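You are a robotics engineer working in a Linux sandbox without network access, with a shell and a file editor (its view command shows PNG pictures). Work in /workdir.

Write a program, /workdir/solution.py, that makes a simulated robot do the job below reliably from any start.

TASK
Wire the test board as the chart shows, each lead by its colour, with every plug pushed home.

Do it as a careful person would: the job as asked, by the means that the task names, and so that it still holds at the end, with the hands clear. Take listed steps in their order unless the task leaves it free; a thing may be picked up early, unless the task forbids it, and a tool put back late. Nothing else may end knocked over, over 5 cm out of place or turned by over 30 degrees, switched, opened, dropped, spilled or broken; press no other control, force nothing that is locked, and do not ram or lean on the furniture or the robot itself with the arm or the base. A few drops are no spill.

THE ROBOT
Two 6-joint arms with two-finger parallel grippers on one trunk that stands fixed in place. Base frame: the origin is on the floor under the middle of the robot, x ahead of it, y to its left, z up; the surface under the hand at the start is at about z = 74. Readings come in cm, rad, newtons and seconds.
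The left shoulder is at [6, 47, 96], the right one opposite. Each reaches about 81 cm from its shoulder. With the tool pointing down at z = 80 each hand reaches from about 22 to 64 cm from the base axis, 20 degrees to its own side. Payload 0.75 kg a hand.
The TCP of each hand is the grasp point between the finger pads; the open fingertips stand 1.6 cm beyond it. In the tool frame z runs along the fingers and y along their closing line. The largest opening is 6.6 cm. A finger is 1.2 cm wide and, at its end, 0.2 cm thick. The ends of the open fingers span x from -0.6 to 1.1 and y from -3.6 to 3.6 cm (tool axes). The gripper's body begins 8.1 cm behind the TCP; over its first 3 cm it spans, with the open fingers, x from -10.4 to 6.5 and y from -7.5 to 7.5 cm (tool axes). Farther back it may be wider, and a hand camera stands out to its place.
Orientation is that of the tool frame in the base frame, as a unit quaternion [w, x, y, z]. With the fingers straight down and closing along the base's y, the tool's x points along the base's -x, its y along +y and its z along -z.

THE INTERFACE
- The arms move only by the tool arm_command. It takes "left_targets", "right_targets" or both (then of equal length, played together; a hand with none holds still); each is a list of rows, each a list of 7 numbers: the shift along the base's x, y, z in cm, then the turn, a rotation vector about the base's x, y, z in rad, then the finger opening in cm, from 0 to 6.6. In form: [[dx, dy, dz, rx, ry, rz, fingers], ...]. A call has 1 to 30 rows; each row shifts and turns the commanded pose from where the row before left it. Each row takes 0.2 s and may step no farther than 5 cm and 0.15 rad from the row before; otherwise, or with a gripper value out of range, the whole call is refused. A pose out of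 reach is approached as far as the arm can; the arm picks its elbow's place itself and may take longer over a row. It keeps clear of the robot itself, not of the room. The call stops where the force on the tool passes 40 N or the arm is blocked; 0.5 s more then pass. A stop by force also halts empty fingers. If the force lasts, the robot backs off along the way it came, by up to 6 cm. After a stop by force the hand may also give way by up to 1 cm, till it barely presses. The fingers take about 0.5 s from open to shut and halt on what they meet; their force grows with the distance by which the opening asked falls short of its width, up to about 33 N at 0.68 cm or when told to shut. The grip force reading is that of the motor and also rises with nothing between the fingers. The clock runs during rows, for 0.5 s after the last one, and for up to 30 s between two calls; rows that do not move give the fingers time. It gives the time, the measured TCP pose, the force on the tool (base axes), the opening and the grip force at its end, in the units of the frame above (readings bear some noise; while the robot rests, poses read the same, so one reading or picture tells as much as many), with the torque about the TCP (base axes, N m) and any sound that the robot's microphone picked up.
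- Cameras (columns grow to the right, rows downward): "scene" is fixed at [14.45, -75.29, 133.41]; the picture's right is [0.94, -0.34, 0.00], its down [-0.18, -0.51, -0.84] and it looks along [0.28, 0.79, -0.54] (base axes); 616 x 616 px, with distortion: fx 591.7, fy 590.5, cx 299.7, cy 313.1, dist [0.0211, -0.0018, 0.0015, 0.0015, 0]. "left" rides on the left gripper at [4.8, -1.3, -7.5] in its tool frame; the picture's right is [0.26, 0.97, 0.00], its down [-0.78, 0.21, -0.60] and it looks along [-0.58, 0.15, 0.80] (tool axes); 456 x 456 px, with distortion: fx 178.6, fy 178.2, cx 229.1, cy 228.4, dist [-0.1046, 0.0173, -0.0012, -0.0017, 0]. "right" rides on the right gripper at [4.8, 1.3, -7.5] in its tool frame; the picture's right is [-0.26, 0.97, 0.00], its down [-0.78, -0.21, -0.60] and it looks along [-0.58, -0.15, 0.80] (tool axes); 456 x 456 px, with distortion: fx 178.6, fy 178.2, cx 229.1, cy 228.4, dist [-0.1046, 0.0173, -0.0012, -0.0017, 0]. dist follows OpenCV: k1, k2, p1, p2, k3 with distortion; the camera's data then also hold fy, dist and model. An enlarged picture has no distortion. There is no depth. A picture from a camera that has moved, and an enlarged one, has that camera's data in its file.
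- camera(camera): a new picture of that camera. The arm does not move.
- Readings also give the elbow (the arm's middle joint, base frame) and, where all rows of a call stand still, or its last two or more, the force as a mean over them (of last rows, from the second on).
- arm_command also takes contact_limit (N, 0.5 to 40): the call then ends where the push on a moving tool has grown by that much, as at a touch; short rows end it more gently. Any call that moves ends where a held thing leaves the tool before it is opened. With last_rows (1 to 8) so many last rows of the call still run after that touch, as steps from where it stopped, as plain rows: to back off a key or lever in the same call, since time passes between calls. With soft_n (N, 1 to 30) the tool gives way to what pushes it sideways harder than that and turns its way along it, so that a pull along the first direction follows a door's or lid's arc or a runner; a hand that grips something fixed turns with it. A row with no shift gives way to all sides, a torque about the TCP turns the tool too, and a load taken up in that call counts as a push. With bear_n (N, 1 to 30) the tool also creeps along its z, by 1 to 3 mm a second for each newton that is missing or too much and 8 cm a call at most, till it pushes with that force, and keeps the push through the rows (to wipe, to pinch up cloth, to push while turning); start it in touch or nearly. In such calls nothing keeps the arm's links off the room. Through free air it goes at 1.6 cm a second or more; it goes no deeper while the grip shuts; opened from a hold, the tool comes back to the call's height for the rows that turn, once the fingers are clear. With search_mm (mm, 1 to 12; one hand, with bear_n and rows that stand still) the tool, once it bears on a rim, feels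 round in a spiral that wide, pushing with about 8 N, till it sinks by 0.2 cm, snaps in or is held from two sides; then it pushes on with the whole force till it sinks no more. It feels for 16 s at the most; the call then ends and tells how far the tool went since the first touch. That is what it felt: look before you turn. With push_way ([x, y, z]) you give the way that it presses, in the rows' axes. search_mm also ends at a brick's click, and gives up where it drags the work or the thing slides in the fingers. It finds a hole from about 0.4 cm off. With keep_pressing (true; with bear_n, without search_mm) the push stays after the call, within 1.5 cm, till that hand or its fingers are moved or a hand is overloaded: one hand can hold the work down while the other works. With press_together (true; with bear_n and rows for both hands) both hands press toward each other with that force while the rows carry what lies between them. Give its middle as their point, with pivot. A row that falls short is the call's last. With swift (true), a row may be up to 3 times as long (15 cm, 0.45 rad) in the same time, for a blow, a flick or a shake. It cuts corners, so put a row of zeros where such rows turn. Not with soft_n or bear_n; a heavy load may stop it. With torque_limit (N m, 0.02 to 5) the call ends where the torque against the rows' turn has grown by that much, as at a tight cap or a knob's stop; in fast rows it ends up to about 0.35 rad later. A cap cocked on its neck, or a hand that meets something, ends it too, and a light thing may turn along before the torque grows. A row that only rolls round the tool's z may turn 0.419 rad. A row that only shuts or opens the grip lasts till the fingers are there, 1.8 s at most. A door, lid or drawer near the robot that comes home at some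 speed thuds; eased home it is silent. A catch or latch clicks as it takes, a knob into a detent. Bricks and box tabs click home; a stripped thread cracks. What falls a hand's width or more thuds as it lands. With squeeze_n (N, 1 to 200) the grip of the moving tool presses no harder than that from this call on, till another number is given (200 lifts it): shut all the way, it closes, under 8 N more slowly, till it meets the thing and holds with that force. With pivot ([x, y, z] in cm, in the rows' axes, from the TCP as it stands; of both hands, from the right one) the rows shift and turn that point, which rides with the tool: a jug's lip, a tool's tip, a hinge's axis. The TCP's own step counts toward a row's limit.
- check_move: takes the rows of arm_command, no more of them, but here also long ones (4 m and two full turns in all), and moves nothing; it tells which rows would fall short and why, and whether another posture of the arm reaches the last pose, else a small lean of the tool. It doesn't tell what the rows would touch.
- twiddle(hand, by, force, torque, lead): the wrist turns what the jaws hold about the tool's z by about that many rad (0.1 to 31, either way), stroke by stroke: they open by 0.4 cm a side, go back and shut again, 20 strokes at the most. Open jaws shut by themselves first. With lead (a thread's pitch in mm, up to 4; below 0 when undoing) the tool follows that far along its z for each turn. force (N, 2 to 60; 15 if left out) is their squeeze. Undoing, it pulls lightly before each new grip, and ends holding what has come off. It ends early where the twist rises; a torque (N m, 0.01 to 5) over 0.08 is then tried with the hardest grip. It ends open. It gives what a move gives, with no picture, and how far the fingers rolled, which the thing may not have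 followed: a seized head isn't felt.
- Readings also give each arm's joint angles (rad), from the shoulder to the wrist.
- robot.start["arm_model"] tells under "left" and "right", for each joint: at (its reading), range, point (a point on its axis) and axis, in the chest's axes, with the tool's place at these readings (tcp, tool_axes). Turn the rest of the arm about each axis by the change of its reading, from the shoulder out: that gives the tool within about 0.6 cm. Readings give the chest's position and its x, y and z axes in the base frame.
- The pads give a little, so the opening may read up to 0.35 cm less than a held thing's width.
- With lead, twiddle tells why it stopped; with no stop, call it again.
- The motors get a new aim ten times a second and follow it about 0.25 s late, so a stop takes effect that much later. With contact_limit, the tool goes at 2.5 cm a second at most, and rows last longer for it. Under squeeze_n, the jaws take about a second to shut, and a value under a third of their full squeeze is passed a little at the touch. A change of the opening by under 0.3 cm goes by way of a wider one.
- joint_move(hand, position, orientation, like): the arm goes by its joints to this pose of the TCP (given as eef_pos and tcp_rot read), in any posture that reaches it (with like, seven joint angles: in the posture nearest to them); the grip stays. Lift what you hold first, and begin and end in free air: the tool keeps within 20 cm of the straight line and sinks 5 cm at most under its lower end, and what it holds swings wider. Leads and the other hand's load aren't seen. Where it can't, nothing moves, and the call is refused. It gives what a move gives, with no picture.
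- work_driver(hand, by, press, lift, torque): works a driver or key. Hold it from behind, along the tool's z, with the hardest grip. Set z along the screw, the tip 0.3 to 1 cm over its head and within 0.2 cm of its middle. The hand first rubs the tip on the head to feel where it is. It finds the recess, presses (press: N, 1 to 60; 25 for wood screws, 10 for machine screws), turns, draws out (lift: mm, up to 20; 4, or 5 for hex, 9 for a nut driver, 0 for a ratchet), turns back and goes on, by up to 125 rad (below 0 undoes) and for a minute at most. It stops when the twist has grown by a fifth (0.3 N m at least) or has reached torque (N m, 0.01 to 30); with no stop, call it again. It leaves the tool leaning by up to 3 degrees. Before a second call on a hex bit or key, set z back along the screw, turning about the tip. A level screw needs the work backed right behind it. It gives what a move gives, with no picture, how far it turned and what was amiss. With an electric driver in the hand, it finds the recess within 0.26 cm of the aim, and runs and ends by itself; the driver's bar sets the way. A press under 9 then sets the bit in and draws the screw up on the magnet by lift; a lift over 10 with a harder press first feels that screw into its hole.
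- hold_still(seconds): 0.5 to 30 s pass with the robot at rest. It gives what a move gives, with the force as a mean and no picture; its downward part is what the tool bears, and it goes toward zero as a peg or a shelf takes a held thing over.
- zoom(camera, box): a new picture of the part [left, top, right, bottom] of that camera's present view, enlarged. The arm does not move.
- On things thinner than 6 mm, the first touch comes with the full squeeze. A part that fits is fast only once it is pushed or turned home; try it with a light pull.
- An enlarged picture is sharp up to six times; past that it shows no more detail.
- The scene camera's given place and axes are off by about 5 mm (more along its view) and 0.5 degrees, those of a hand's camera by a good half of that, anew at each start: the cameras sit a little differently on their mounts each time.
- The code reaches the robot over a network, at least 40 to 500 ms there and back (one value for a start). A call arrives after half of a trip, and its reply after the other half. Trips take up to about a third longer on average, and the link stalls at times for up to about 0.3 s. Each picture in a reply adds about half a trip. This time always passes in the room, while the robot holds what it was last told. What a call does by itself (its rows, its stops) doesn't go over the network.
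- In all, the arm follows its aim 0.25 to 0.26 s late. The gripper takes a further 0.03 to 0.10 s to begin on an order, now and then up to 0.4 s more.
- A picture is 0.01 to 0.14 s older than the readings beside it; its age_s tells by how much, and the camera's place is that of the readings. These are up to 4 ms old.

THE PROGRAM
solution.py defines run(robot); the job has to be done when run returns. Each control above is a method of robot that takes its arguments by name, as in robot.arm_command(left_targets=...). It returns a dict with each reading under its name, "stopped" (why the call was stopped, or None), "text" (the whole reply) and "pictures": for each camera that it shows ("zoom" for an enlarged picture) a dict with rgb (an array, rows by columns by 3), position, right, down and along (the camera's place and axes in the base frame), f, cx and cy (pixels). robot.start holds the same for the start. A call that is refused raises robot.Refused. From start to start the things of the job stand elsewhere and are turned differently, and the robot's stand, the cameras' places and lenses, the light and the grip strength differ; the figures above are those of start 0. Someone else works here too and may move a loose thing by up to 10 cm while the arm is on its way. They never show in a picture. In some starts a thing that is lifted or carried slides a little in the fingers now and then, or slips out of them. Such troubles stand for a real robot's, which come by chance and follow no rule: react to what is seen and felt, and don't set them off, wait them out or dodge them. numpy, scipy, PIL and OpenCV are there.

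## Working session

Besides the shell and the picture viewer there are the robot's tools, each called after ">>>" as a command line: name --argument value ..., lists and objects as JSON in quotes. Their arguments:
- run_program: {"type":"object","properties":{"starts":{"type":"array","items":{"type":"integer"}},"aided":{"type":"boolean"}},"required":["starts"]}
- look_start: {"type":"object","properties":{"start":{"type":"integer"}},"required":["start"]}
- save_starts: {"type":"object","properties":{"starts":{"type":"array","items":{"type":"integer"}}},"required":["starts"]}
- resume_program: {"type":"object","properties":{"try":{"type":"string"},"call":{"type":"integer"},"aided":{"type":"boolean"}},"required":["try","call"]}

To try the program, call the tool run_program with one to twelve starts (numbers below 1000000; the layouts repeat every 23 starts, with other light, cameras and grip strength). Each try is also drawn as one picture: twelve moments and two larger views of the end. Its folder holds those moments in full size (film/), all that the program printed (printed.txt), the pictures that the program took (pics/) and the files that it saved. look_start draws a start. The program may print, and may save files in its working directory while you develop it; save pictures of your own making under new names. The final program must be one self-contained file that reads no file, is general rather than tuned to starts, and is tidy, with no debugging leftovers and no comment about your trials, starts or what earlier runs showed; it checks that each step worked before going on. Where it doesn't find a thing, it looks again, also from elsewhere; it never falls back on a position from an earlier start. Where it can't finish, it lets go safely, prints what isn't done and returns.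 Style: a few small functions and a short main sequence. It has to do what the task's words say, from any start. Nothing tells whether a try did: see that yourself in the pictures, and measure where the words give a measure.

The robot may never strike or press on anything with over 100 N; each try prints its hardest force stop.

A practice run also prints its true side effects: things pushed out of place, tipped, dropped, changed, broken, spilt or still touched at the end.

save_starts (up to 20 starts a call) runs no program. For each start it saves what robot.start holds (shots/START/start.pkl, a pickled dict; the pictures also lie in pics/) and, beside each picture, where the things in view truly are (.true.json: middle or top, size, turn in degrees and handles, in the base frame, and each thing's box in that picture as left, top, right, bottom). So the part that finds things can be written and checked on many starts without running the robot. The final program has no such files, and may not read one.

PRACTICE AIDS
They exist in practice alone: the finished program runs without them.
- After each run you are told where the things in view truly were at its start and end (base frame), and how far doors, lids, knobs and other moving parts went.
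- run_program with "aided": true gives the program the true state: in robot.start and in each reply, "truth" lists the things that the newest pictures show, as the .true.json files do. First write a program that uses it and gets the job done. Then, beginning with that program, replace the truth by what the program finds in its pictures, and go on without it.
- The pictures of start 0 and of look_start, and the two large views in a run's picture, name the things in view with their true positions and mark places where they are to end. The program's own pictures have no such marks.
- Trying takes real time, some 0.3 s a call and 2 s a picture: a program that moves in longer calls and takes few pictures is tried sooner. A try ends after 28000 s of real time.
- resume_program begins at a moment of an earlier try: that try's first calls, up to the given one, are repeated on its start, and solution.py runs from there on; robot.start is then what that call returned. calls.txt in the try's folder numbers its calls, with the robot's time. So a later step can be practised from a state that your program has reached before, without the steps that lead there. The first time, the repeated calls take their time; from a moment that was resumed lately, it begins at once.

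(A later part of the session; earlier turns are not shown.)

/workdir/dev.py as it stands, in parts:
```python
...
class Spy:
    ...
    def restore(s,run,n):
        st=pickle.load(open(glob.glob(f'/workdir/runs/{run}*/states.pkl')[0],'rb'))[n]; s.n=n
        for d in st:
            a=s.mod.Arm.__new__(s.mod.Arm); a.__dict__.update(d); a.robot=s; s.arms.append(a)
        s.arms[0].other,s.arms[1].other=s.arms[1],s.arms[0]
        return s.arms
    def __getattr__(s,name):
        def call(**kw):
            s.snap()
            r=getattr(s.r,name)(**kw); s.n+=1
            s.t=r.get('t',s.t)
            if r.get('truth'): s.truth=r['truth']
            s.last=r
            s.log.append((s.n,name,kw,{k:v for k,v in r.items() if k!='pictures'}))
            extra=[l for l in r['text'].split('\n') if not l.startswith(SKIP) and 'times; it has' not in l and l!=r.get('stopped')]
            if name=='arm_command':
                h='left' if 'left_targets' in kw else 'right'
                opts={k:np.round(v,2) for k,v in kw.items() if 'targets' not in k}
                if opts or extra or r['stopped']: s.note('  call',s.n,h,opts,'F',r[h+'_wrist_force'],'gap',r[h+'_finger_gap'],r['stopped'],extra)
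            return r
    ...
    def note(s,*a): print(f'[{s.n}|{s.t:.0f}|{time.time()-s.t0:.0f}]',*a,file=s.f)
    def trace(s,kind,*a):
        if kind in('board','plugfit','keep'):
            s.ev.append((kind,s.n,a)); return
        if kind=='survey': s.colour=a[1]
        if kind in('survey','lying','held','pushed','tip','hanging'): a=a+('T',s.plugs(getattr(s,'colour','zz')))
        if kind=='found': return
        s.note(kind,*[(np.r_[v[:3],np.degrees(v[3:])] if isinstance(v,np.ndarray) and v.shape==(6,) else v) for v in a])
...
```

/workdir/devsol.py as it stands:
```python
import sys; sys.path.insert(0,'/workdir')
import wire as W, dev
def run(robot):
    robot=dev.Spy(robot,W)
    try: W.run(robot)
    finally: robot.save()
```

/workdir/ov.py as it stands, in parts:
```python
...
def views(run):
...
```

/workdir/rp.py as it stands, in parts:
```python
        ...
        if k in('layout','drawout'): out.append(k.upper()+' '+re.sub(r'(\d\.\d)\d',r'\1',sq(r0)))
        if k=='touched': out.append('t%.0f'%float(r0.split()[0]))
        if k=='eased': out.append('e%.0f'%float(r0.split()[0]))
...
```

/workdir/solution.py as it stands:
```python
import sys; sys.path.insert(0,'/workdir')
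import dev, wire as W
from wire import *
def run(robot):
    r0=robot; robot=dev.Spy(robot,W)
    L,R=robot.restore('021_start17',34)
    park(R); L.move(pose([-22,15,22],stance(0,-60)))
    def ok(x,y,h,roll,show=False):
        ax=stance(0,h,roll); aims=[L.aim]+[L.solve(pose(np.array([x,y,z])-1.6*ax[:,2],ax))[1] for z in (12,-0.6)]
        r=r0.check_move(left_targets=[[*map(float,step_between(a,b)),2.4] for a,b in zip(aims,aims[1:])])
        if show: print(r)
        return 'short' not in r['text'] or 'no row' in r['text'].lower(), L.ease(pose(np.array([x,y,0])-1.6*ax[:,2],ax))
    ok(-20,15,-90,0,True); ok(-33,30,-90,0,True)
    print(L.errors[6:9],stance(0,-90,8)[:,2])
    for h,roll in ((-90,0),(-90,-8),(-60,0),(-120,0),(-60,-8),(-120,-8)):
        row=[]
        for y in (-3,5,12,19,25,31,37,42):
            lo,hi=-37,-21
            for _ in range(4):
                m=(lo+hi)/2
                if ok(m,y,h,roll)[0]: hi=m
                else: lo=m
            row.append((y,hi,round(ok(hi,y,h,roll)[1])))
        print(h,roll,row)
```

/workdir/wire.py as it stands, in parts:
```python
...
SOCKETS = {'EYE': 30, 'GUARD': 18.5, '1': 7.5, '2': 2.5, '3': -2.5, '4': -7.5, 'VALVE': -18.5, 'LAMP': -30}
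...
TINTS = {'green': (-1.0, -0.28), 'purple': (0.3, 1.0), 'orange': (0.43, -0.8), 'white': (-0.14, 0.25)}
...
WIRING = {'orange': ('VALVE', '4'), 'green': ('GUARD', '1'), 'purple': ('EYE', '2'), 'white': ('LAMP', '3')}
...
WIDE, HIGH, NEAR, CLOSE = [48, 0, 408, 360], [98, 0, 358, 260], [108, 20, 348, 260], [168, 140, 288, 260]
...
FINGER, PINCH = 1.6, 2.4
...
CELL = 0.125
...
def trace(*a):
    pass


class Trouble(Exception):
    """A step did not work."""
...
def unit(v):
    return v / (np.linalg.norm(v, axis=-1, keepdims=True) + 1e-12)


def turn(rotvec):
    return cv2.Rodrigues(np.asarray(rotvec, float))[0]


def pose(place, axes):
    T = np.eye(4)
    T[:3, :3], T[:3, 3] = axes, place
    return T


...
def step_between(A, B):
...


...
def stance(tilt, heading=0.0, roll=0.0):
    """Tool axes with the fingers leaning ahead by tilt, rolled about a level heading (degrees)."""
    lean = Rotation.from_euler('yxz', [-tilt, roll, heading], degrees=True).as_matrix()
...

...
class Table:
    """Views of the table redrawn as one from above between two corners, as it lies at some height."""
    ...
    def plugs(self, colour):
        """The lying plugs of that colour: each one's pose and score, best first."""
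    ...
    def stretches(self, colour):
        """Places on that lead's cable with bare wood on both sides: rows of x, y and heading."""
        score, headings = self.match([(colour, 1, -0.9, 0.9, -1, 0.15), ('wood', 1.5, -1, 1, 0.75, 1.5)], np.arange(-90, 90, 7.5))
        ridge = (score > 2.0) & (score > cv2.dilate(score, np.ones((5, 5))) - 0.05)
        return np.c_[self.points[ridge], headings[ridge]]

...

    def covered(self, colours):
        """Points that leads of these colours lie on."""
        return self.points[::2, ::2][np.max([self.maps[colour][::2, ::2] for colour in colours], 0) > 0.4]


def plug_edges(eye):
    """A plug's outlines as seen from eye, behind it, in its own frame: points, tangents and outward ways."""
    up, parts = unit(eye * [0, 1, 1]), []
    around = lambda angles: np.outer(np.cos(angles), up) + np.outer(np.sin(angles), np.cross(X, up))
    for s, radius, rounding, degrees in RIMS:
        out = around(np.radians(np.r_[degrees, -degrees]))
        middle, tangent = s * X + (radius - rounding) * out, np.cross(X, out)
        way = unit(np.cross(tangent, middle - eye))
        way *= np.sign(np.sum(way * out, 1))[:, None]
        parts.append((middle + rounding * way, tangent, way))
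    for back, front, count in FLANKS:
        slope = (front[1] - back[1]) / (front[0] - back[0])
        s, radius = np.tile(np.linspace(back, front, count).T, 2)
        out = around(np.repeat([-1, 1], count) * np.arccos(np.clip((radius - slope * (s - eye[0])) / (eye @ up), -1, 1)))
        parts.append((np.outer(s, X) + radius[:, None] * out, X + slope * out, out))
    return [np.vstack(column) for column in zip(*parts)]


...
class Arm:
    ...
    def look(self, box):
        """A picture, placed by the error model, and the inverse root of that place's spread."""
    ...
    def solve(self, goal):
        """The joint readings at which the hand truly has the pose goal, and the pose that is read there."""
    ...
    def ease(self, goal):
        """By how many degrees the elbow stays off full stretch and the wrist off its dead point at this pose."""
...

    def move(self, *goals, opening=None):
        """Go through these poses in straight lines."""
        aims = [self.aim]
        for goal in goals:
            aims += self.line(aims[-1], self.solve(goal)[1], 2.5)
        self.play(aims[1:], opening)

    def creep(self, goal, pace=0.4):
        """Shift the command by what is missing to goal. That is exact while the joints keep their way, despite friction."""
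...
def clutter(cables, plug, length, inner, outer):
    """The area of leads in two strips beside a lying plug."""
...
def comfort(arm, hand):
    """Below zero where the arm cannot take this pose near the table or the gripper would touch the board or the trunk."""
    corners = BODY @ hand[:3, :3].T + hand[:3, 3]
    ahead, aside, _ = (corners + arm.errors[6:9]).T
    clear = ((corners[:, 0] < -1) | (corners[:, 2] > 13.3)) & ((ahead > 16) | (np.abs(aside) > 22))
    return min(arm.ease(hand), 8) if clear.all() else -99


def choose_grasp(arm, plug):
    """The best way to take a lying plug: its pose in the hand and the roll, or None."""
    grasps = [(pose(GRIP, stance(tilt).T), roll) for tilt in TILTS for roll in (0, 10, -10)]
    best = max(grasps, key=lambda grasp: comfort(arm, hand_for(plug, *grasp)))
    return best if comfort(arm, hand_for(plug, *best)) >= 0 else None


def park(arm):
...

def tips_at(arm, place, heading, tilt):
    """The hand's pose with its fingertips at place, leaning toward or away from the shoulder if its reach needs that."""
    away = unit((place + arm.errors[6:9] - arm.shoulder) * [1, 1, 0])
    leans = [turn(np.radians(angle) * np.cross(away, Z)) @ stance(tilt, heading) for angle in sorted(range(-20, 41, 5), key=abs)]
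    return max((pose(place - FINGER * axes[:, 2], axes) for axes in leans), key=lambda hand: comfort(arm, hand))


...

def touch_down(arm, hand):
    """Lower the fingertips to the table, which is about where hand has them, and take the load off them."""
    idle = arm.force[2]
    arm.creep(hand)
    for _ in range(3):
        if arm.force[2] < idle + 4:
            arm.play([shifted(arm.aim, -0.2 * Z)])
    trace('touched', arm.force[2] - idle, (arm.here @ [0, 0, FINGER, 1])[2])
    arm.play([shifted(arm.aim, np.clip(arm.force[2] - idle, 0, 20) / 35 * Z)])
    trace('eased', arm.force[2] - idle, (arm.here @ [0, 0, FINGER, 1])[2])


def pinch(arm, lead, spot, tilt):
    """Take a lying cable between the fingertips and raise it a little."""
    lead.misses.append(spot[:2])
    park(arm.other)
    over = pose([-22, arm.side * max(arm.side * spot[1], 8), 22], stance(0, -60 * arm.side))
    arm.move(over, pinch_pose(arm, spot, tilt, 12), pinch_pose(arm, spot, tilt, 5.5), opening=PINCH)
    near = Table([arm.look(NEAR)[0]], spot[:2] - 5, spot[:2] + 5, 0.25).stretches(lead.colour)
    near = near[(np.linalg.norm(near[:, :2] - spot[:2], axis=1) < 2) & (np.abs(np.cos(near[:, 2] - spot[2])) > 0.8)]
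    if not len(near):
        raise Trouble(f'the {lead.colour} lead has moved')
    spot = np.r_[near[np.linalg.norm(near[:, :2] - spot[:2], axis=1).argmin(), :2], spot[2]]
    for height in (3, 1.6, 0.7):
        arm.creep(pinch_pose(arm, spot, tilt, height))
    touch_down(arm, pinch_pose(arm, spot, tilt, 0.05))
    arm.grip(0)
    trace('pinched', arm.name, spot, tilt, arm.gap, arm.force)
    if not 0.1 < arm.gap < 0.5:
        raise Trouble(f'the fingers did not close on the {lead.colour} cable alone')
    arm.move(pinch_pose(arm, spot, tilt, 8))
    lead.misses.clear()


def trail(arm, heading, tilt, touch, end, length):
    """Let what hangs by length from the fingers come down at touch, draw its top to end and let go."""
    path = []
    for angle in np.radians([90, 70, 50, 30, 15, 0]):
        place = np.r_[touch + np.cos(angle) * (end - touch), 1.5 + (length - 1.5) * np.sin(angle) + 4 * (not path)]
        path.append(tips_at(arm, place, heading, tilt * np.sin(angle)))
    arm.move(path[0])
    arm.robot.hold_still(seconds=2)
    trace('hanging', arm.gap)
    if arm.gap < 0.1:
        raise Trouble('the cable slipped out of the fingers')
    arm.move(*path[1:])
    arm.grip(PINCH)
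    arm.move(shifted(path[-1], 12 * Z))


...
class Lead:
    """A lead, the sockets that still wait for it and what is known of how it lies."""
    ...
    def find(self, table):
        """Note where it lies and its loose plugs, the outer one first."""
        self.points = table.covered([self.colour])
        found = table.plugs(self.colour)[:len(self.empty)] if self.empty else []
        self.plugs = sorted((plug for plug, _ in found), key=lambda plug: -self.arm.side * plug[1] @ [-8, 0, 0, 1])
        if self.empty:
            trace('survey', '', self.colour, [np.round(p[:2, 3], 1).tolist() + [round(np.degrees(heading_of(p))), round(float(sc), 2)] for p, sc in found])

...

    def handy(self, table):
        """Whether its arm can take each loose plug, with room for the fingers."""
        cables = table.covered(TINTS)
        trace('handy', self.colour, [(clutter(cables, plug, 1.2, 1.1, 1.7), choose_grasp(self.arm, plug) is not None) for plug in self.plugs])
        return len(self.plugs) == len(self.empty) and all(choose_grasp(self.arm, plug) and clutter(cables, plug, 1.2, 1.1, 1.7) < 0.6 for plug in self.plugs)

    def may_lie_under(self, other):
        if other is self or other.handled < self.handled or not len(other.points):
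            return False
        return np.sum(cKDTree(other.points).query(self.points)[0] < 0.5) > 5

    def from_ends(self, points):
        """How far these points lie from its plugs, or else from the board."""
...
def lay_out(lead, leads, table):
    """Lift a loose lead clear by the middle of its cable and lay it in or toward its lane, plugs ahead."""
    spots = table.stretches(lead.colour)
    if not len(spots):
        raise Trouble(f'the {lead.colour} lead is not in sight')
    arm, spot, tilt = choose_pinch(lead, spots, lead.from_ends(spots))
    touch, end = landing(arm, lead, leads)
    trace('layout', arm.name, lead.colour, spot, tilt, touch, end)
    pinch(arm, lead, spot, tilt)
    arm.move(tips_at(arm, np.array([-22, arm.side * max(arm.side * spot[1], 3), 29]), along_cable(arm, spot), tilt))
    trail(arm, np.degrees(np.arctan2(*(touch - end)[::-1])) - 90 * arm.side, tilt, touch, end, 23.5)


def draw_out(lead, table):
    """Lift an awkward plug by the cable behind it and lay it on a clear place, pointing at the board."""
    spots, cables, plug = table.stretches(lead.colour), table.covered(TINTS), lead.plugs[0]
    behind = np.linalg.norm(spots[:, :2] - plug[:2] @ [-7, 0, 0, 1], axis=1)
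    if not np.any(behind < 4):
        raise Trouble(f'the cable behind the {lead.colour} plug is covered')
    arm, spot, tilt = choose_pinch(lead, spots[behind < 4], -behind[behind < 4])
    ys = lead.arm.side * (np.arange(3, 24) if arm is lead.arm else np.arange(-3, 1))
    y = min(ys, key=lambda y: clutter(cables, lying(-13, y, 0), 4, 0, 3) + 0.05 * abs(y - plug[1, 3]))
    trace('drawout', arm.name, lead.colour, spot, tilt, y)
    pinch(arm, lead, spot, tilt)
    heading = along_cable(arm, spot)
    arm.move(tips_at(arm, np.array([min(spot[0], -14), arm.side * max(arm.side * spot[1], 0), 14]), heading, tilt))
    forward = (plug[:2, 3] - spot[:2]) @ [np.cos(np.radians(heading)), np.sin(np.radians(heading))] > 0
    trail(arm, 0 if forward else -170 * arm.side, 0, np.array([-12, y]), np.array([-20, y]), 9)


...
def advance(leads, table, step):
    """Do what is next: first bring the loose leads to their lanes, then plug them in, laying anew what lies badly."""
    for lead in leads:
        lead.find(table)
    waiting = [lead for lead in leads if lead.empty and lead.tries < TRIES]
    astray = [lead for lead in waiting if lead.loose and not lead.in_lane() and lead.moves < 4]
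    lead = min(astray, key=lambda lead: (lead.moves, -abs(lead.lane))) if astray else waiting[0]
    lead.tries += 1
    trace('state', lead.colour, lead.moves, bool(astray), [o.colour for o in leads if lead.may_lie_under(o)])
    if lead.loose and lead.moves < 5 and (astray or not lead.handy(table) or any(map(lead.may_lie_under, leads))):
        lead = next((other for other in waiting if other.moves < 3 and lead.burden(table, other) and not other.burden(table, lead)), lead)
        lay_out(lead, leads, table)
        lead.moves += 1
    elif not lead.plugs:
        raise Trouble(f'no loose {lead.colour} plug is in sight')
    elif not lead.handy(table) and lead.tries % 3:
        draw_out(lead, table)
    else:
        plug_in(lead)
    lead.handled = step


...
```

```bash
cd /workdir; python - <<'E'
s=open('wire.py').read()
def cut(a,b,new):
    global s
    i=s.index(a); j=s.index(b,i) if b else len(s)
    s=s[:i]+new+s[j:]
def rep(a,b):
    global s
    assert s.count(a)==1,(s.count(a),a)
    s=s.replace(a,b)
cut('    def covered(self, colours):','def plug_edges','''    def covered(self, colours):
        """Points that leads of these colours lie on; specks such as glints are left out."""
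        mask = np.max([self.maps[colour] for colour in colours], 0) > 0.4
        _, labels, stats, _ = cv2.connectedComponentsWithStats(mask.astype(np.uint8))
        mask &= stats[labels, 2:4].max(2) > 2 / CELL
        return self.points[::2, ::2][mask[::2, ::2]]


''')
rep('''    def move(self, *goals, opening=None):''','''    def reaches(self, *goals):
        """Whether the robot expects to get through these poses."""
        aims = [self.aim] + [self.solve(goal)[1] for goal in goals]
        rows = [[*step_between(a, b).tolist(), self.opening] for a, b in zip(aims, aims[1:])]
        return 'every row is in reach' in self.robot.check_move(**{self.name + '_targets': rows})['text']

    def move(self, *goals, opening=None):''')
cut("    ahead, aside, _ = (corners","def choose_grasp",'''    off_board = np.all((corners[:, 0] < -1) | (corners[:, 2] > 13.3))
    off_stand = hand[0] @ [0, 0, -8, 1] + arm.errors[6] > 24.2 - 0.2 * hand[2, 3]
    return min(arm.ease(hand), 8) if off_board and off_stand else -99


''')
rep("the board or the trunk.","the board or the stand.")
cut("def tips_at(","def touch_down(",'''def tips_at(arm, place, axes):
    """The hand's pose with its fingertips at place, leaning toward or away from the shoulder if its reach needs that."""
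    away = unit((place + arm.errors[6:9] - arm.shoulder) * [1, 1, 0])
    leans = [turn(np.radians(angle) * np.cross(away, Z)) @ axes for angle in sorted(range(-30, 41, 5), key=abs)]
    return max((pose(place - FINGER * axes[:, 2], axes) for axes in leans), key=lambda hand: min(comfort(arm, hand), 5))


def along_cable(arm, spot):
    """The hand's heading for closing across the cable at spot."""
    return arm.side * (10 - (10 - arm.side * np.degrees(spot[2])) % 180)


def pinch_pose(spot, axes, height):
    """The hand's pose over a spot on a cable, with the lowest corner of its fingertips at that height."""
    return pose([*spot[:2], height + np.abs(axes[2, :2]) @ [0.5, PINCH / 2]] - FINGER * axes[:, 2], axes)


def pinch_path(arm, spot, axes, height):
    over = pose([-22, arm.side * max(arm.side * spot[1], 8), 22], stance(0, -60 * arm.side))
    return over, pinch_pose(spot, axes, 12), pinch_pose(spot, axes, height)


def choose_pinch(lead, spots, worth):
    """The best of these spots on a lead that an arm reaches, its own arm if it can: the arm, the spot, tilt and roll."""
    worth = worth - sum(2 * (np.linalg.norm(spots[:, :2] - miss, axis=1) < 1.5) for miss in lead.misses)
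    order = np.argsort(-worth)[::4]
    leans = sorted(itertools.product((0, 8, -8, 16, -16), (0, 7, -7)), key=lambda lean: abs(lean[0]) + 1.5 * abs(lean[1]))
    for losses, arm in itertools.product([(0, 1.5), (1.5, 4), (4, 30)], lead.arms):
        for (tilt, roll), i in itertools.product(leans, [i for i in order if losses[0] <= worth.max() - worth[i] < losses[1]]):
            path = pinch_path(arm, spots[i], stance(tilt, along_cable(arm, spots[i]), roll), -0.8)
            if all(comfort(arm, hand) > 1 for hand in path[1:]):
                park(arm.other)
                if arm.reaches(*path):
                    return arm, spots[i], tilt, roll
    raise Trouble(f'the {lead.colour} lead lies out of reach')


''')
cut("def pinch(arm","    near = Table([arm.look(NEAR)[0]], spot",'''def pinch(arm, lead, spot, axes):
    """Take a lying cable between the fingertips and raise it a little."""
    lead.misses.append(spot[:2])
    arm.move(*pinch_path(arm, spot, axes, 5.5), opening=PINCH)
''')
rep("    spot = np.r_[near[np.linalg.norm(near[:, :2] - spot[:2], axis=1).argmin(), :2], spot[2]]\n","    spot = near[np.linalg.norm(near[:, :2] - spot[:2], axis=1).argmin()]\n")
rep("arm.creep(pinch_pose(arm, spot, tilt, height))","arm.creep(pinch_pose(spot, axes, height))")
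rep("touch_down(arm, pinch_pose(arm, spot, tilt, 0.05))","touch_down(arm, pinch_pose(spot, axes, 0.05))")
rep("trace('pinched', arm.name, spot, tilt,","trace('pinched', arm.name, spot, 0,")
rep("arm.move(pinch_pose(arm, spot, tilt, 8))","arm.move(pinch_pose(spot, axes, 8))")
rep("def trail(arm, heading, tilt, touch, end, length):","def trail(arm, axes, touch, end, length):")
rep("path.append(tips_at(arm, place, heading, tilt * np.sin(angle)))","path.append(tips_at(arm, place, turn(-0.02 * length * np.sin(angle) * Y) @ axes))")
rep('''    arm, spot, tilt = choose_pinch(lead, spots, lead.from_ends(spots))''','''    arm, spot, tilt, roll = choose_pinch(lead, spots, lead.from_ends(spots))''')
rep('''    trace('layout', arm.name, lead.colour, spot, tilt, touch, end)
    pinch(arm, lead, spot, tilt)
    arm.move(tips_at(arm, np.array([-22, arm.side * max(arm.side * spot[1], 3), 29]), along_cable(arm, spot), tilt))
    trail(arm, np.degrees(np.arctan2(*(touch - end)[::-1])) - 90 * arm.side, tilt, touch, end, 23.5)''','''    trace('layout', arm.name, lead.colour, spot, tilt, roll, touch[1], end[1])
    axes = stance(tilt, along_cable(arm, spot), roll)
    pinch(arm, lead, spot, axes)
    arm.move(tips_at(arm, np.array([-22, arm.side * max(arm.side * spot[1], 3), 29]), axes))
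    trail(arm, stance(tilt, np.degrees(np.arctan2(*(touch - end)[::-1])) - 90 * arm.side), touch, end, 23.5)''')
rep("    arm, spot, tilt = choose_pinch(lead, spots[behind < 4]","    arm, spot, tilt, roll = choose_pinch(lead, spots[behind < 4]")
rep('''    pinch(arm, lead, spot, tilt)
    heading = along_cable(arm, spot)
    arm.move(tips_at(arm, np.array([min(spot[0], -14), arm.side * max(arm.side * spot[1], 0), 14]), heading, tilt))
    forward = (plug[:2, 3] - spot[:2]) @ [np.cos(np.radians(heading)), np.sin(np.radians(heading))] > 0
    trail(arm, 0 if forward else -170 * arm.side, 0, np.array([-12, y]), np.array([-20, y]), 9)''','''    axes = stance(tilt, along_cable(arm, spot), roll)
    pinch(arm, lead, spot, axes)
    arm.move(tips_at(arm, np.array([min(spot[0], -14), arm.side * max(arm.side * spot[1], 0), 14]), axes))
    forward = (plug[:2, 3] - spot[:2]) @ axes[:2, 0] < 0
    trail(arm, stance(tilt, 0 if forward else -170 * arm.side), np.array([-12, y]), np.array([-20, y]), 9)''')
cut("    def handy(self, table):","    def may_lie_under",'''    def twisted(self):
        """Whether the two halves of a loose lead meet between its plugs and its middle."""
        ends = np.array([plug[:2, 3] for plug in self.plugs])
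        middle = self.points[self.from_ends(self.points).argmax()]
        way = unit(ends.mean(0) - middle)
        along, aside = ((self.points - middle) @ [way, [way[1], -way[0]]]).T
        slices = [aside[np.abs(along - at) < 0.5] for at in np.arange(2.5, np.min((ends - middle) @ way) - 4)]
        trace('widths', [round(float(np.ptp(across)), 1) for across in slices if len(across)])
        return any(np.ptp(across) < 1.8 for across in slices if len(across))

    def handy(self, leads):
        """Whether its arm can take each loose plug, with room for the fingers."""
        cables = np.vstack([lead.points for lead in leads])
        taken = np.array([SOCKETS[name] for lead in leads for name in WIRING[lead.colour] if name not in lead.empty])
        roomy = lambda plug: clutter(cables, plug, 1.2, 1.1, 1.7) < 0.6 and (plug[0, 3] < -7 or np.all(np.abs(taken - plug[1, 3]) > 2.8))
        trace('handy', self.colour, [(clutter(cables, plug, 1.2, 1.1, 1.7), bool(roomy(plug)), choose_grasp(self.arm, plug) is not None) for plug in self.plugs])
        return len(self.plugs) == len(self.empty) and all(roomy(plug) and choose_grasp(self.arm, plug) for plug in self.plugs)

''')
rep("(astray or not lead.handy(table) or any(map(lead.may_lie_under, leads)))","(astray or not lead.handy(leads) or lead.twisted() or any(map(lead.may_lie_under, leads)))")
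rep("elif not lead.handy(table) and","elif not lead.handy(leads) and")
rep("((self.points - middle) @ [way, [way[1], -way[0]]]).T","np.array([way, [way[1], -way[0]]]) @ (self.points - middle).T")
open('wire.py','w').write(s)
s=open('dev.py').read()
s=s.replace("if kind=='survey': s.colour=a[1]","if kind=='survey': s.colour=a[1]\n        if kind=='state': s.colour=a[0]\n        if kind in('layout','drawout'): s.colour=a[1]")
s=s.replace("            r=getattr(s.r,name)(**kw); s.n+=1\n","            r=getattr(s.r,name)(**kw); s.n+=1\n            if name=='check_move' and 'every' not in r['text']: s.note('check',r['text'][:150])\n")
open('dev.py','w').write(s)
s=open('rp.py').read()
s=s.replace("        if k=='touched'","        if k=='widths': out.append('w%s'%min(eval(r0) or [9]))\n        if k=='check': out.append('c')\n        if k=='touched'")
open('rp.py','w').write(s)
E
cat > off.py <<'E'
# offline: replay the decisions on saved surveys
import sys,re,glob,time,numpy as np,wire as W
from ov import *
from wire import *
np.set_printoptions(precision=1,suppress=True,linewidth=200)
run=sys.argv[1]; V=views(run); d=glob.glob(f'runs/{run}*')[0]
class R:
    def check_move(s,**k): return {'text':'every row is in reach'}
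W.park=lambda a:None
for n in map(int,sys.argv[2].split(',')):
    vs=[V[m] for m in sorted(m for m in V if m<=n)[-2:]]; vs.sort(key=lambda v:-v.T[1,3]); arms=tuple(v.arm for v in vs); arms[0].other,arms[1].other=arms[::-1]
    for a in arms: a.robot=R()
    t0=time.time(); t=Table(vs,(-37,-48),(-1,48),0.6); leads=[Lead(c,arms) for c in WIRING]
    for l in leads: l.find(t)
    print(n,'%.1fs'%(time.time()-t0))
    for l in leads:
        if len(l.plugs)==2:
            t0=time.time(); sp=t.stretches(l.colour); c=choose_pinch(l,sp,l.from_ends(sp))
            print('  ',l.colour,'twisted',l.twisted(),'handy',l.handy(leads),'under',[o.colour for o in leads if l.may_lie_under(o)],c[0].name,*c[1:],'loss %.1f'%(l.from_ends(sp).max()-l.from_ends(c[1][None])[0]),'%.1fs'%(time.time()-t0))
E
python off.py 021_start4 84,126,169; python off.py 021_start14 39,105,127,452; cp devsol.py solution.py
```

```text
84 8.2s
   orange twisted False handy False under ['green'] right [-30.6   4.6  -0.7] 8 0 loss 1.4 0.9s
   green twisted False handy True under ['orange'] left [-26.1  10.1   1. ] 0 0 loss 0.0 0.7s
   purple twisted False handy True under [] left [-28.9  32.4   1. ] 0 0 loss 0.0 0.8s
   white twisted False handy True under [] right [-29.6 -25.6  -1. ] 0 0 loss 0.6 1.0s
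126 7.8s
   orange twisted True handy False under ['white'] right [-30.9  -8.4  -0.1] -8 0 loss 1.1 0.9s
   green twisted True handy True under [] left [-26.2   3.9  -1.4] 0 0 loss 0.0 0.9s
   purple twisted False handy True under [] left [-28.6  32.8   0.9] 0 0 loss 0.0 0.9s
   white twisted False handy True under ['orange'] right [-11.6  -2.    0.3] 8 0 loss 0.0 0.8s
169 8.1s
   orange twisted True handy True under [] right [-29.6 -15.    0.5] 0 0 loss 0.5 0.8s
   green twisted False handy True under [] left [-27.    8.1  -0.8] 0 0 loss 0.0 0.7s
   purple twisted False handy True under ['white'] left [-28.6  32.8   0.9] 0 0 loss 0.0 0.8s
   white twisted True handy True under [] left [-14.4  20.5   1.3] 0 0 loss 0.0 1.0s
39 7.9s
   orange twisted False handy False under [] right [-25.1   4.8  -1. ] 0 0 loss 0.0 1.0s
   green twisted False handy True under ['orange'] left [-29.5  -3.   -0.4] -8 -7 loss 1.4 1.2s
   purple twisted False handy False under [] left [-25.9  40.1   0.5] 8 0 loss 1.1 1.2s
   white twisted False handy True under [] right [-25.8 -10.8   1.3] 0 0 loss 0.0 0.8s
105 8.2s
   orange twisted False handy True under ['green'] right [-27.4 -17.9  -1.4] 0 0 loss 0.0 0.9s
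   green twisted True handy False under ['orange'] left [-25.   -0.6   0.3] 0 0 loss 0.0 0.9s
   purple twisted False handy False under [] left [-26.   40.    0.5] 8 0 loss 1.0 1.1s
   white twisted False handy True under [] right [-27.6 -26.6   1.3] 0 0 loss 0.0 0.8s
127 7.9s
   orange twisted False handy True under [] right [-25.9  -7.8   1.3] 0 0 loss 0.0 0.7s
   green twisted False handy True under [] left [-27.5   9.1  -1.2] 0 0 loss 0.0 0.7s
   purple twisted False handy False under [] left [-26.   40.1   0.5] 8 0 loss 1.0 1.0s
   white twisted False handy True under [] right [-27.6 -26.8   1.3] 0 0 loss 0.0 0.8s
452 7.8s
   white twisted False handy True under [] right [-27.5 -26.4   1.2] 0 0 loss 0.0 0.9s
```

```bash
cd /workdir; python - <<'E'
s=open('wire.py').read()
def cut(a,b,new):
    global s
    i=s.index(a); j=s.index(b,i) if b else len(s)
    s=s[:i]+new+s[j:]
def rep(a,b):
    global s
    assert s.count(a)==1,(s.count(a),a)
    s=s.replace(a,b)
cut('    def covered(self, colours):','def plug_edges','''    def mask(self, colour):
        """Where that lead lies; short pieces such as glints are left out."""
        mask = self.maps[colour] > 0.4
        _, labels, stats, _ = cv2.connectedComponentsWithStats(cv2.dilate(mask.astype(np.uint8), np.ones((7, 7))))
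        return mask & (stats[labels, 2:4].max(2) > 6.5 / CELL)


''')
rep("ridge = (score > 2.0) & (score > cv2.dilate(score, np.ones((5, 5))) - 0.05)","ridge = self.mask(colour) & (score > 2.0) & (score > cv2.dilate(score, np.ones((5, 5))) - 0.05)")
rep("self.points = table.covered([self.colour])","self.points = table.points[::2, ::2][table.mask(self.colour)[::2, ::2]]")
rep("def draw_out(lead, table):","def draw_out(lead, leads, table):")
rep("        draw_out(lead, table)","        draw_out(lead, leads, table)")
rep("table.stretches(lead.colour), table.covered(TINTS), lead.plugs[0]","table.stretches(lead.colour), np.vstack([each.points for each in leads]), lead.plugs[0]")
rep("np.abs(along - at) < 0.5]","np.abs(along - at) < 0.9]")
rep("np.arange(2.5, np.min((ends - middle) @ way) - 4)","np.arange(3, np.min((ends - middle) @ way) - 4.5)")
rep("np.ptp(across) < 1.8","np.ptp(across) < 2")
open('wire.py','w').write(s)
E
grep -n covered wire.py; python off.py 021_start4 126,169;  python off.py 021_start14 105,472
```

```text
966:        raise Trouble(f'the cable behind the {lead.colour} plug is covered')
126 8.0s
   orange twisted True handy False under ['white'] right [-30.9  -8.4  -0.1] -8 0 loss 1.1 0.9s
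   green twisted True handy True under [] left [-26.2   3.9  -1.4] 0 0 loss 0.0 0.9s
   purple twisted False handy True under [] left [-28.6  32.8   0.9] 0 0 loss 0.0 0.9s
   white twisted False handy True under ['orange'] right [-27.1 -24.4   1. ] 0 0 loss 0.0 0.9s
169 8.2s
   orange twisted True handy True under [] right [-29.6 -15.    0.5] 0 0 loss 0.5 1.0s
   green twisted False handy True under [] left [-27.    8.1  -0.8] 0 0 loss 0.0 0.8s
   purple twisted False handy True under [] left [-28.6  32.8   0.9] 0 0 loss 0.0 0.8s
   white twisted False handy True under [] right [-27.2 -24.5   1. ] 0 0 loss 0.0 0.9s
105 9.2s
   orange twisted False handy True under ['green'] right [-27.4 -17.9  -1.4] 0 0 loss 0.0 0.9s
   green twisted False handy False under ['orange'] left [-25.   -0.6   0.3] 0 0 loss 0.0 1.0s
   purple twisted False handy False under [] left [-26.   40.    0.5] 8 0 loss 1.0 1.2s
   white twisted False handy True under [] right [-27.6 -26.6   1.3] 0 0 loss 0.0 0.8s
472 7.5s
   white twisted False handy True under [] right [-28.2 -26.8   1.4] 0 0 loss 0.0 0.8s
```

>>> run_program --starts '[16,1,21,11,19,5]' --aided true

```text
start 16: the program ran to its end; ended at 910 s after 494 calls; force stops 0; side effects: none; picture: runs/023_start16/film.png
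truly, at the start (base frame, cm): green lead middle [33.5, -11.3, 74.4]; green plug middle [45.5, -5.1, 74.7], turned -80.0 degrees; green plug middle [46.0, -12.8, 74.7], turned -75.0 degrees; purple lead middle [27.8, 10.9, 74.5]; purple plug middle [35.7, 21.4, 74.7], turned -55.0 degrees; purple plug middle [40.5, 14.4, 74.8], turned -57.0 degrees; white lead middle [33.3, -18.4, 74.4]; white plug middle [46.7, -18.1, 74.7], turned -104.0 degrees; white plug middle [43.7, -26.1, 74.7], turned -110.0 degrees; orange lead middle [35.4, 14.1, 74.3]; orange plug middle [48.6, 14.4, 74.7], turned -108.0 degrees; orange plug middle [46.0, 6.2, 74.7], turned -108.0 degrees
truly, at the end (base frame, cm): green lead middle [39.7, 10.2, 76.1]; green plug middle [51.9, 15.5, 78.5], turned -90.0 degrees; green plug middle [51.9, 4.5, 78.5], turned -91.0 degrees; purple lead middle [41.5, 13.3, 76.9]; purple plug middle [51.9, 27.0, 78.5], turned -90.0 degrees; purple plug middle [51.8, -0.3, 78.5], turned -94.0 degrees; white lead middle [41.5, -19.3, 76.9]; white plug middle [51.9, -5.5, 78.5], turned -90.0 degrees; white plug middle [51.9, -33.0, 78.5], turned -90.0 degrees; orange lead middle [39.8, -15.7, 76.2]; orange plug middle [51.9, -10.5, 78.5], turned -90.0 degrees; orange plug middle [51.9, -21.5, 78.5], turned -90.0 degrees
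the right arm stopped: out of reach
All plugs are home.

start 1: the program ran to its end; ended at 850 s after 488 calls; force stops 0; side effects: none; picture: runs/023_start1/film.png
truly, at the start (base frame, cm): green lead middle [33.6, -11.5, 74.4]; green plug middle [46.4, -12.3, 74.7], turned -106.0 degrees; green plug middle [45.1, -16.2, 74.7], turned -98.0 degrees; purple lead middle [26.4, 21.9, 74.3]; purple plug middle [39.1, 25.5, 74.7], turned -93.0 degrees; purple plug middle [38.6, 16.9, 74.7], turned -93.0 degrees; white lead middle [36.6, -27.1, 74.3]; white plug middle [49.7, -27.9, 74.7], turned -113.0 degrees; white plug middle [46.4, -35.9, 74.7], turned -113.0 degrees; orange lead middle [28.4, -3.6, 74.4]; orange plug middle [39.6, 4.5, 74.7], turned -69.0 degrees; orange plug middle [40.3, -2.6, 74.7], turned -62.0 degrees; wiring chart middle [71.0, -1.9, 90.3], turned -88.0 degrees
truly, at the end (base frame, cm): green lead middle [39.7, 9.8, 76.7]; green plug middle [51.9, 4.5, 78.5], turned 89.0 degrees; green plug middle [51.8, 15.5, 78.5], turned 90.0 degrees; purple lead middle [41.3, 13.4, 77.2]; purple plug middle [51.9, 27.0, 78.5], turned -90.0 degrees; purple plug middle [51.8, -0.3, 78.5], turned -94.0 degrees; white lead middle [41.5, -19.3, 76.9]; white plug middle [51.9, -5.5, 78.5], turned -90.0 degrees; white plug middle [51.9, -33.0, 78.5], turned -90.0 degrees; orange lead middle [39.8, -16.4, 76.3]; orange plug middle [51.9, -10.5, 78.6], turned -90.0 degrees; orange plug middle [51.9, -21.5, 78.5], turned -90.0 degrees
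the green lead has moved
All plugs are home.

start 21: the program ran to its end; ended at 1159 s after 636 calls; force stops 0; side effects: none; picture: runs/023_start21/film.png
truly, at the start (base frame, cm): green lead middle [34.0, -7.5, 74.3]; green plug middle [46.8, -10.9, 74.7], turned -124.0 degrees; green plug middle [42.0, -18.0, 74.7], turned -124.0 degrees; purple lead middle [35.5, 13.6, 74.4]; purple plug middle [48.8, 13.5, 74.7], turned -105.0 degrees; purple plug middle [45.9, 5.4, 74.7], turned -112.0 degrees; white lead middle [29.9, -27.2, 74.3]; white plug middle [42.3, -22.7, 74.7], turned -89.0 degrees; white plug middle [42.5, -31.3, 74.7], turned -89.0 degrees; orange lead middle [32.6, 4.1, 74.3]; orange plug middle [44.6, 10.1, 74.7], turned -85.0 degrees; orange plug middle [45.4, 0.5, 74.7], turned -87.0 degrees; wiring chart middle [71.3, -6.7, 90.3], turned -93.0 degrees
truly, at the end (base frame, cm): green lead middle [39.7, 10.6, 76.3]; green plug middle [51.9, 15.6, 78.5], turned -93.0 degrees; green plug middle [51.8, 4.6, 78.5], turned -93.0 degrees; purple lead middle [41.3, 13.6, 77.0]; purple plug middle [51.9, 27.0, 78.5], turned -91.0 degrees; purple plug middle [51.8, -0.3, 78.5], turned -95.0 degrees; white lead middle [41.6, -19.1, 76.5]; white plug middle [51.9, -5.5, 78.5], turned -90.0 degrees; white plug middle [51.9, -33.0, 78.5], turned -90.0 degrees; orange lead middle [39.9, -17.3, 76.1]; orange plug middle [51.9, -10.5, 78.5], turned -90.0 degrees; orange plug middle [51.9, -21.5, 78.5], turned -90.0 degrees
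the green lead has moved
the white plug lies out of reach
the white plug has moved
All plugs are home.

start 11: the program ran to its end; ended at 968 s after 547 calls; force stops 0; side effects: none; picture: runs/023_start11/film.png
truly, at the start (base frame, cm): green lead middle [28.0, -13.9, 74.3]; green plug middle [36.6, -3.9, 74.7], turned -59.0 degrees; green plug middle [41.0, -11.3, 74.7], turned -59.0 degrees; purple lead middle [29.0, 16.9, 74.3]; purple plug middle [42.0, 14.9, 74.7], turned -118.0 degrees; purple plug middle [38.0, 7.3, 74.7], turned -118.0 degrees; white lead middle [27.9, -36.0, 74.3]; white plug middle [36.8, -26.2, 74.7], turned -61.0 degrees; white plug middle [40.9, -33.8, 74.7], turned -61.0 degrees; orange lead middle [34.8, 3.9, 74.3]; orange plug middle [47.9, 5.3, 74.7], turned -104.0 degrees; orange plug middle [45.9, -3.1, 74.7], turned -104.0 degrees
truly, at the end (base frame, cm): green lead middle [39.7, 10.0, 76.2]; green plug middle [51.9, 15.5, 78.5], turned -90.0 degrees; green plug middle [51.9, 4.5, 78.5], turned -90.0 degrees; purple lead middle [41.4, 13.4, 76.9]; purple plug middle [51.9, 27.0, 78.5], turned -90.0 degrees; purple plug middle [51.8, -0.4, 78.6], turned -93.0 degrees; white lead middle [41.5, -19.2, 77.4]; white plug middle [51.8, -33.0, 78.5], turned 89.0 degrees; white plug middle [51.9, -5.5, 78.6], turned 90.0 degrees; orange lead middle [39.7, -16.2, 76.5]; orange plug middle [51.8, -10.5, 78.6], turned -90.0 degrees; orange plug middle [51.8, -21.5, 78.6], turned -90.0 degrees
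the green lead has moved
the right arm stopped: out of reach
All plugs are home.

start 19: the program ran to its end; ended at 1033 s after 531 calls; force stops 0; side effects: none; picture: runs/023_start19/film.png
truly, at the start (base frame, cm): green lead middle [31.5, -10.3, 74.3]; green plug middle [43.0, -3.8, 74.7], turned -80.0 degrees; green plug middle [44.6, -12.3, 74.7], turned -80.0 degrees; purple lead middle [29.4, 24.5, 74.4]; purple plug middle [42.2, 28.2, 74.7], turned -92.0 degrees; purple plug middle [41.5, 19.5, 74.8], turned -94.0 degrees; white lead middle [33.9, -34.7, 74.3]; white plug middle [44.7, -27.1, 74.7], turned -74.0 degrees; white plug middle [47.1, -35.4, 74.7], turned -74.0 degrees; orange lead middle [33.5, 16.0, 74.3]; orange plug middle [46.2, 12.3, 74.7], turned -126.0 degrees; orange plug middle [41.2, 5.2, 74.7], turned -125.0 degrees
truly, at the end (base frame, cm): green lead middle [39.7, 10.1, 76.3]; green plug middle [51.9, 15.5, 78.5], turned -90.0 degrees; green plug middle [51.8, 4.6, 78.5], turned -93.0 degrees; purple lead middle [41.3, 13.5, 77.1]; purple plug middle [51.9, 27.0, 78.6], turned -90.0 degrees; purple plug middle [51.8, -0.3, 78.5], turned -94.0 degrees; white lead middle [41.5, -19.3, 77.0]; white plug middle [51.9, -5.5, 78.5], turned -90.0 degrees; white plug middle [51.9, -33.0, 78.5], turned -90.0 degrees; orange lead middle [39.7, -16.2, 76.3]; orange plug middle [51.8, -10.5, 78.5], turned -90.0 degrees; orange plug middle [51.9, -21.5, 78.5], turned -90.0 degrees
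the left arm stopped: out of reach
the left arm stopped: out of reach
All plugs are home.

start 5: the program ran to its end; ended at 1056 s after 530 calls; force stops 0; side effects: none; picture: runs/023_start5/film.png
truly, at the start (base frame, cm): green lead middle [31.6, -2.0, 74.3]; green plug middle [44.7, -3.8, 74.7], turned -117.0 degrees; green plug middle [40.8, -11.5, 74.7], turned -117.0 degrees; purple lead middle [30.7, 26.1, 74.3]; purple plug middle [43.9, 25.5, 74.7], turned -112.0 degrees; purple plug middle [40.7, 17.5, 74.7], turned -112.0 degrees; white lead middle [34.5, -36.0, 74.3]; white plug middle [42.4, -25.4, 74.7], turned -56.0 degrees; white plug middle [47.2, -32.5, 74.7], turned -56.0 degrees; orange lead middle [35.3, 13.4, 74.3]; orange plug middle [48.5, 12.8, 74.7], turned -111.0 degrees; orange plug middle [45.3, 4.8, 74.7], turned -111.0 degrees; wiring chart middle [75.2, -4.2, 90.3], turned -92.0 degrees
truly, at the end (base frame, cm): green lead middle [39.7, 10.2, 76.3]; green plug middle [51.9, 15.5, 78.5], turned -90.0 degrees; green plug middle [51.9, 4.5, 78.5], turned -90.0 degrees; purple lead middle [41.4, 13.4, 77.0]; purple plug middle [51.9, 27.0, 78.5], turned -90.0 degrees; purple plug middle [51.8, -0.3, 78.5], turned -94.0 degrees; white lead middle [41.4, -19.3, 76.9]; white plug middle [51.8, -5.5, 78.5], turned -90.0 degrees; white plug middle [51.9, -33.0, 78.5], turned -90.0 degrees; orange lead middle [39.7, -16.1, 76.2]; orange plug middle [51.9, -10.5, 78.5], turned -90.0 degrees; orange plug middle [51.8, -21.5, 78.5], turned -90.0 degrees
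the right arm stopped: stopped in row 1 (right hand): the held thing left the tool; the commanded pose is now the measured one
All plugs are home.
```

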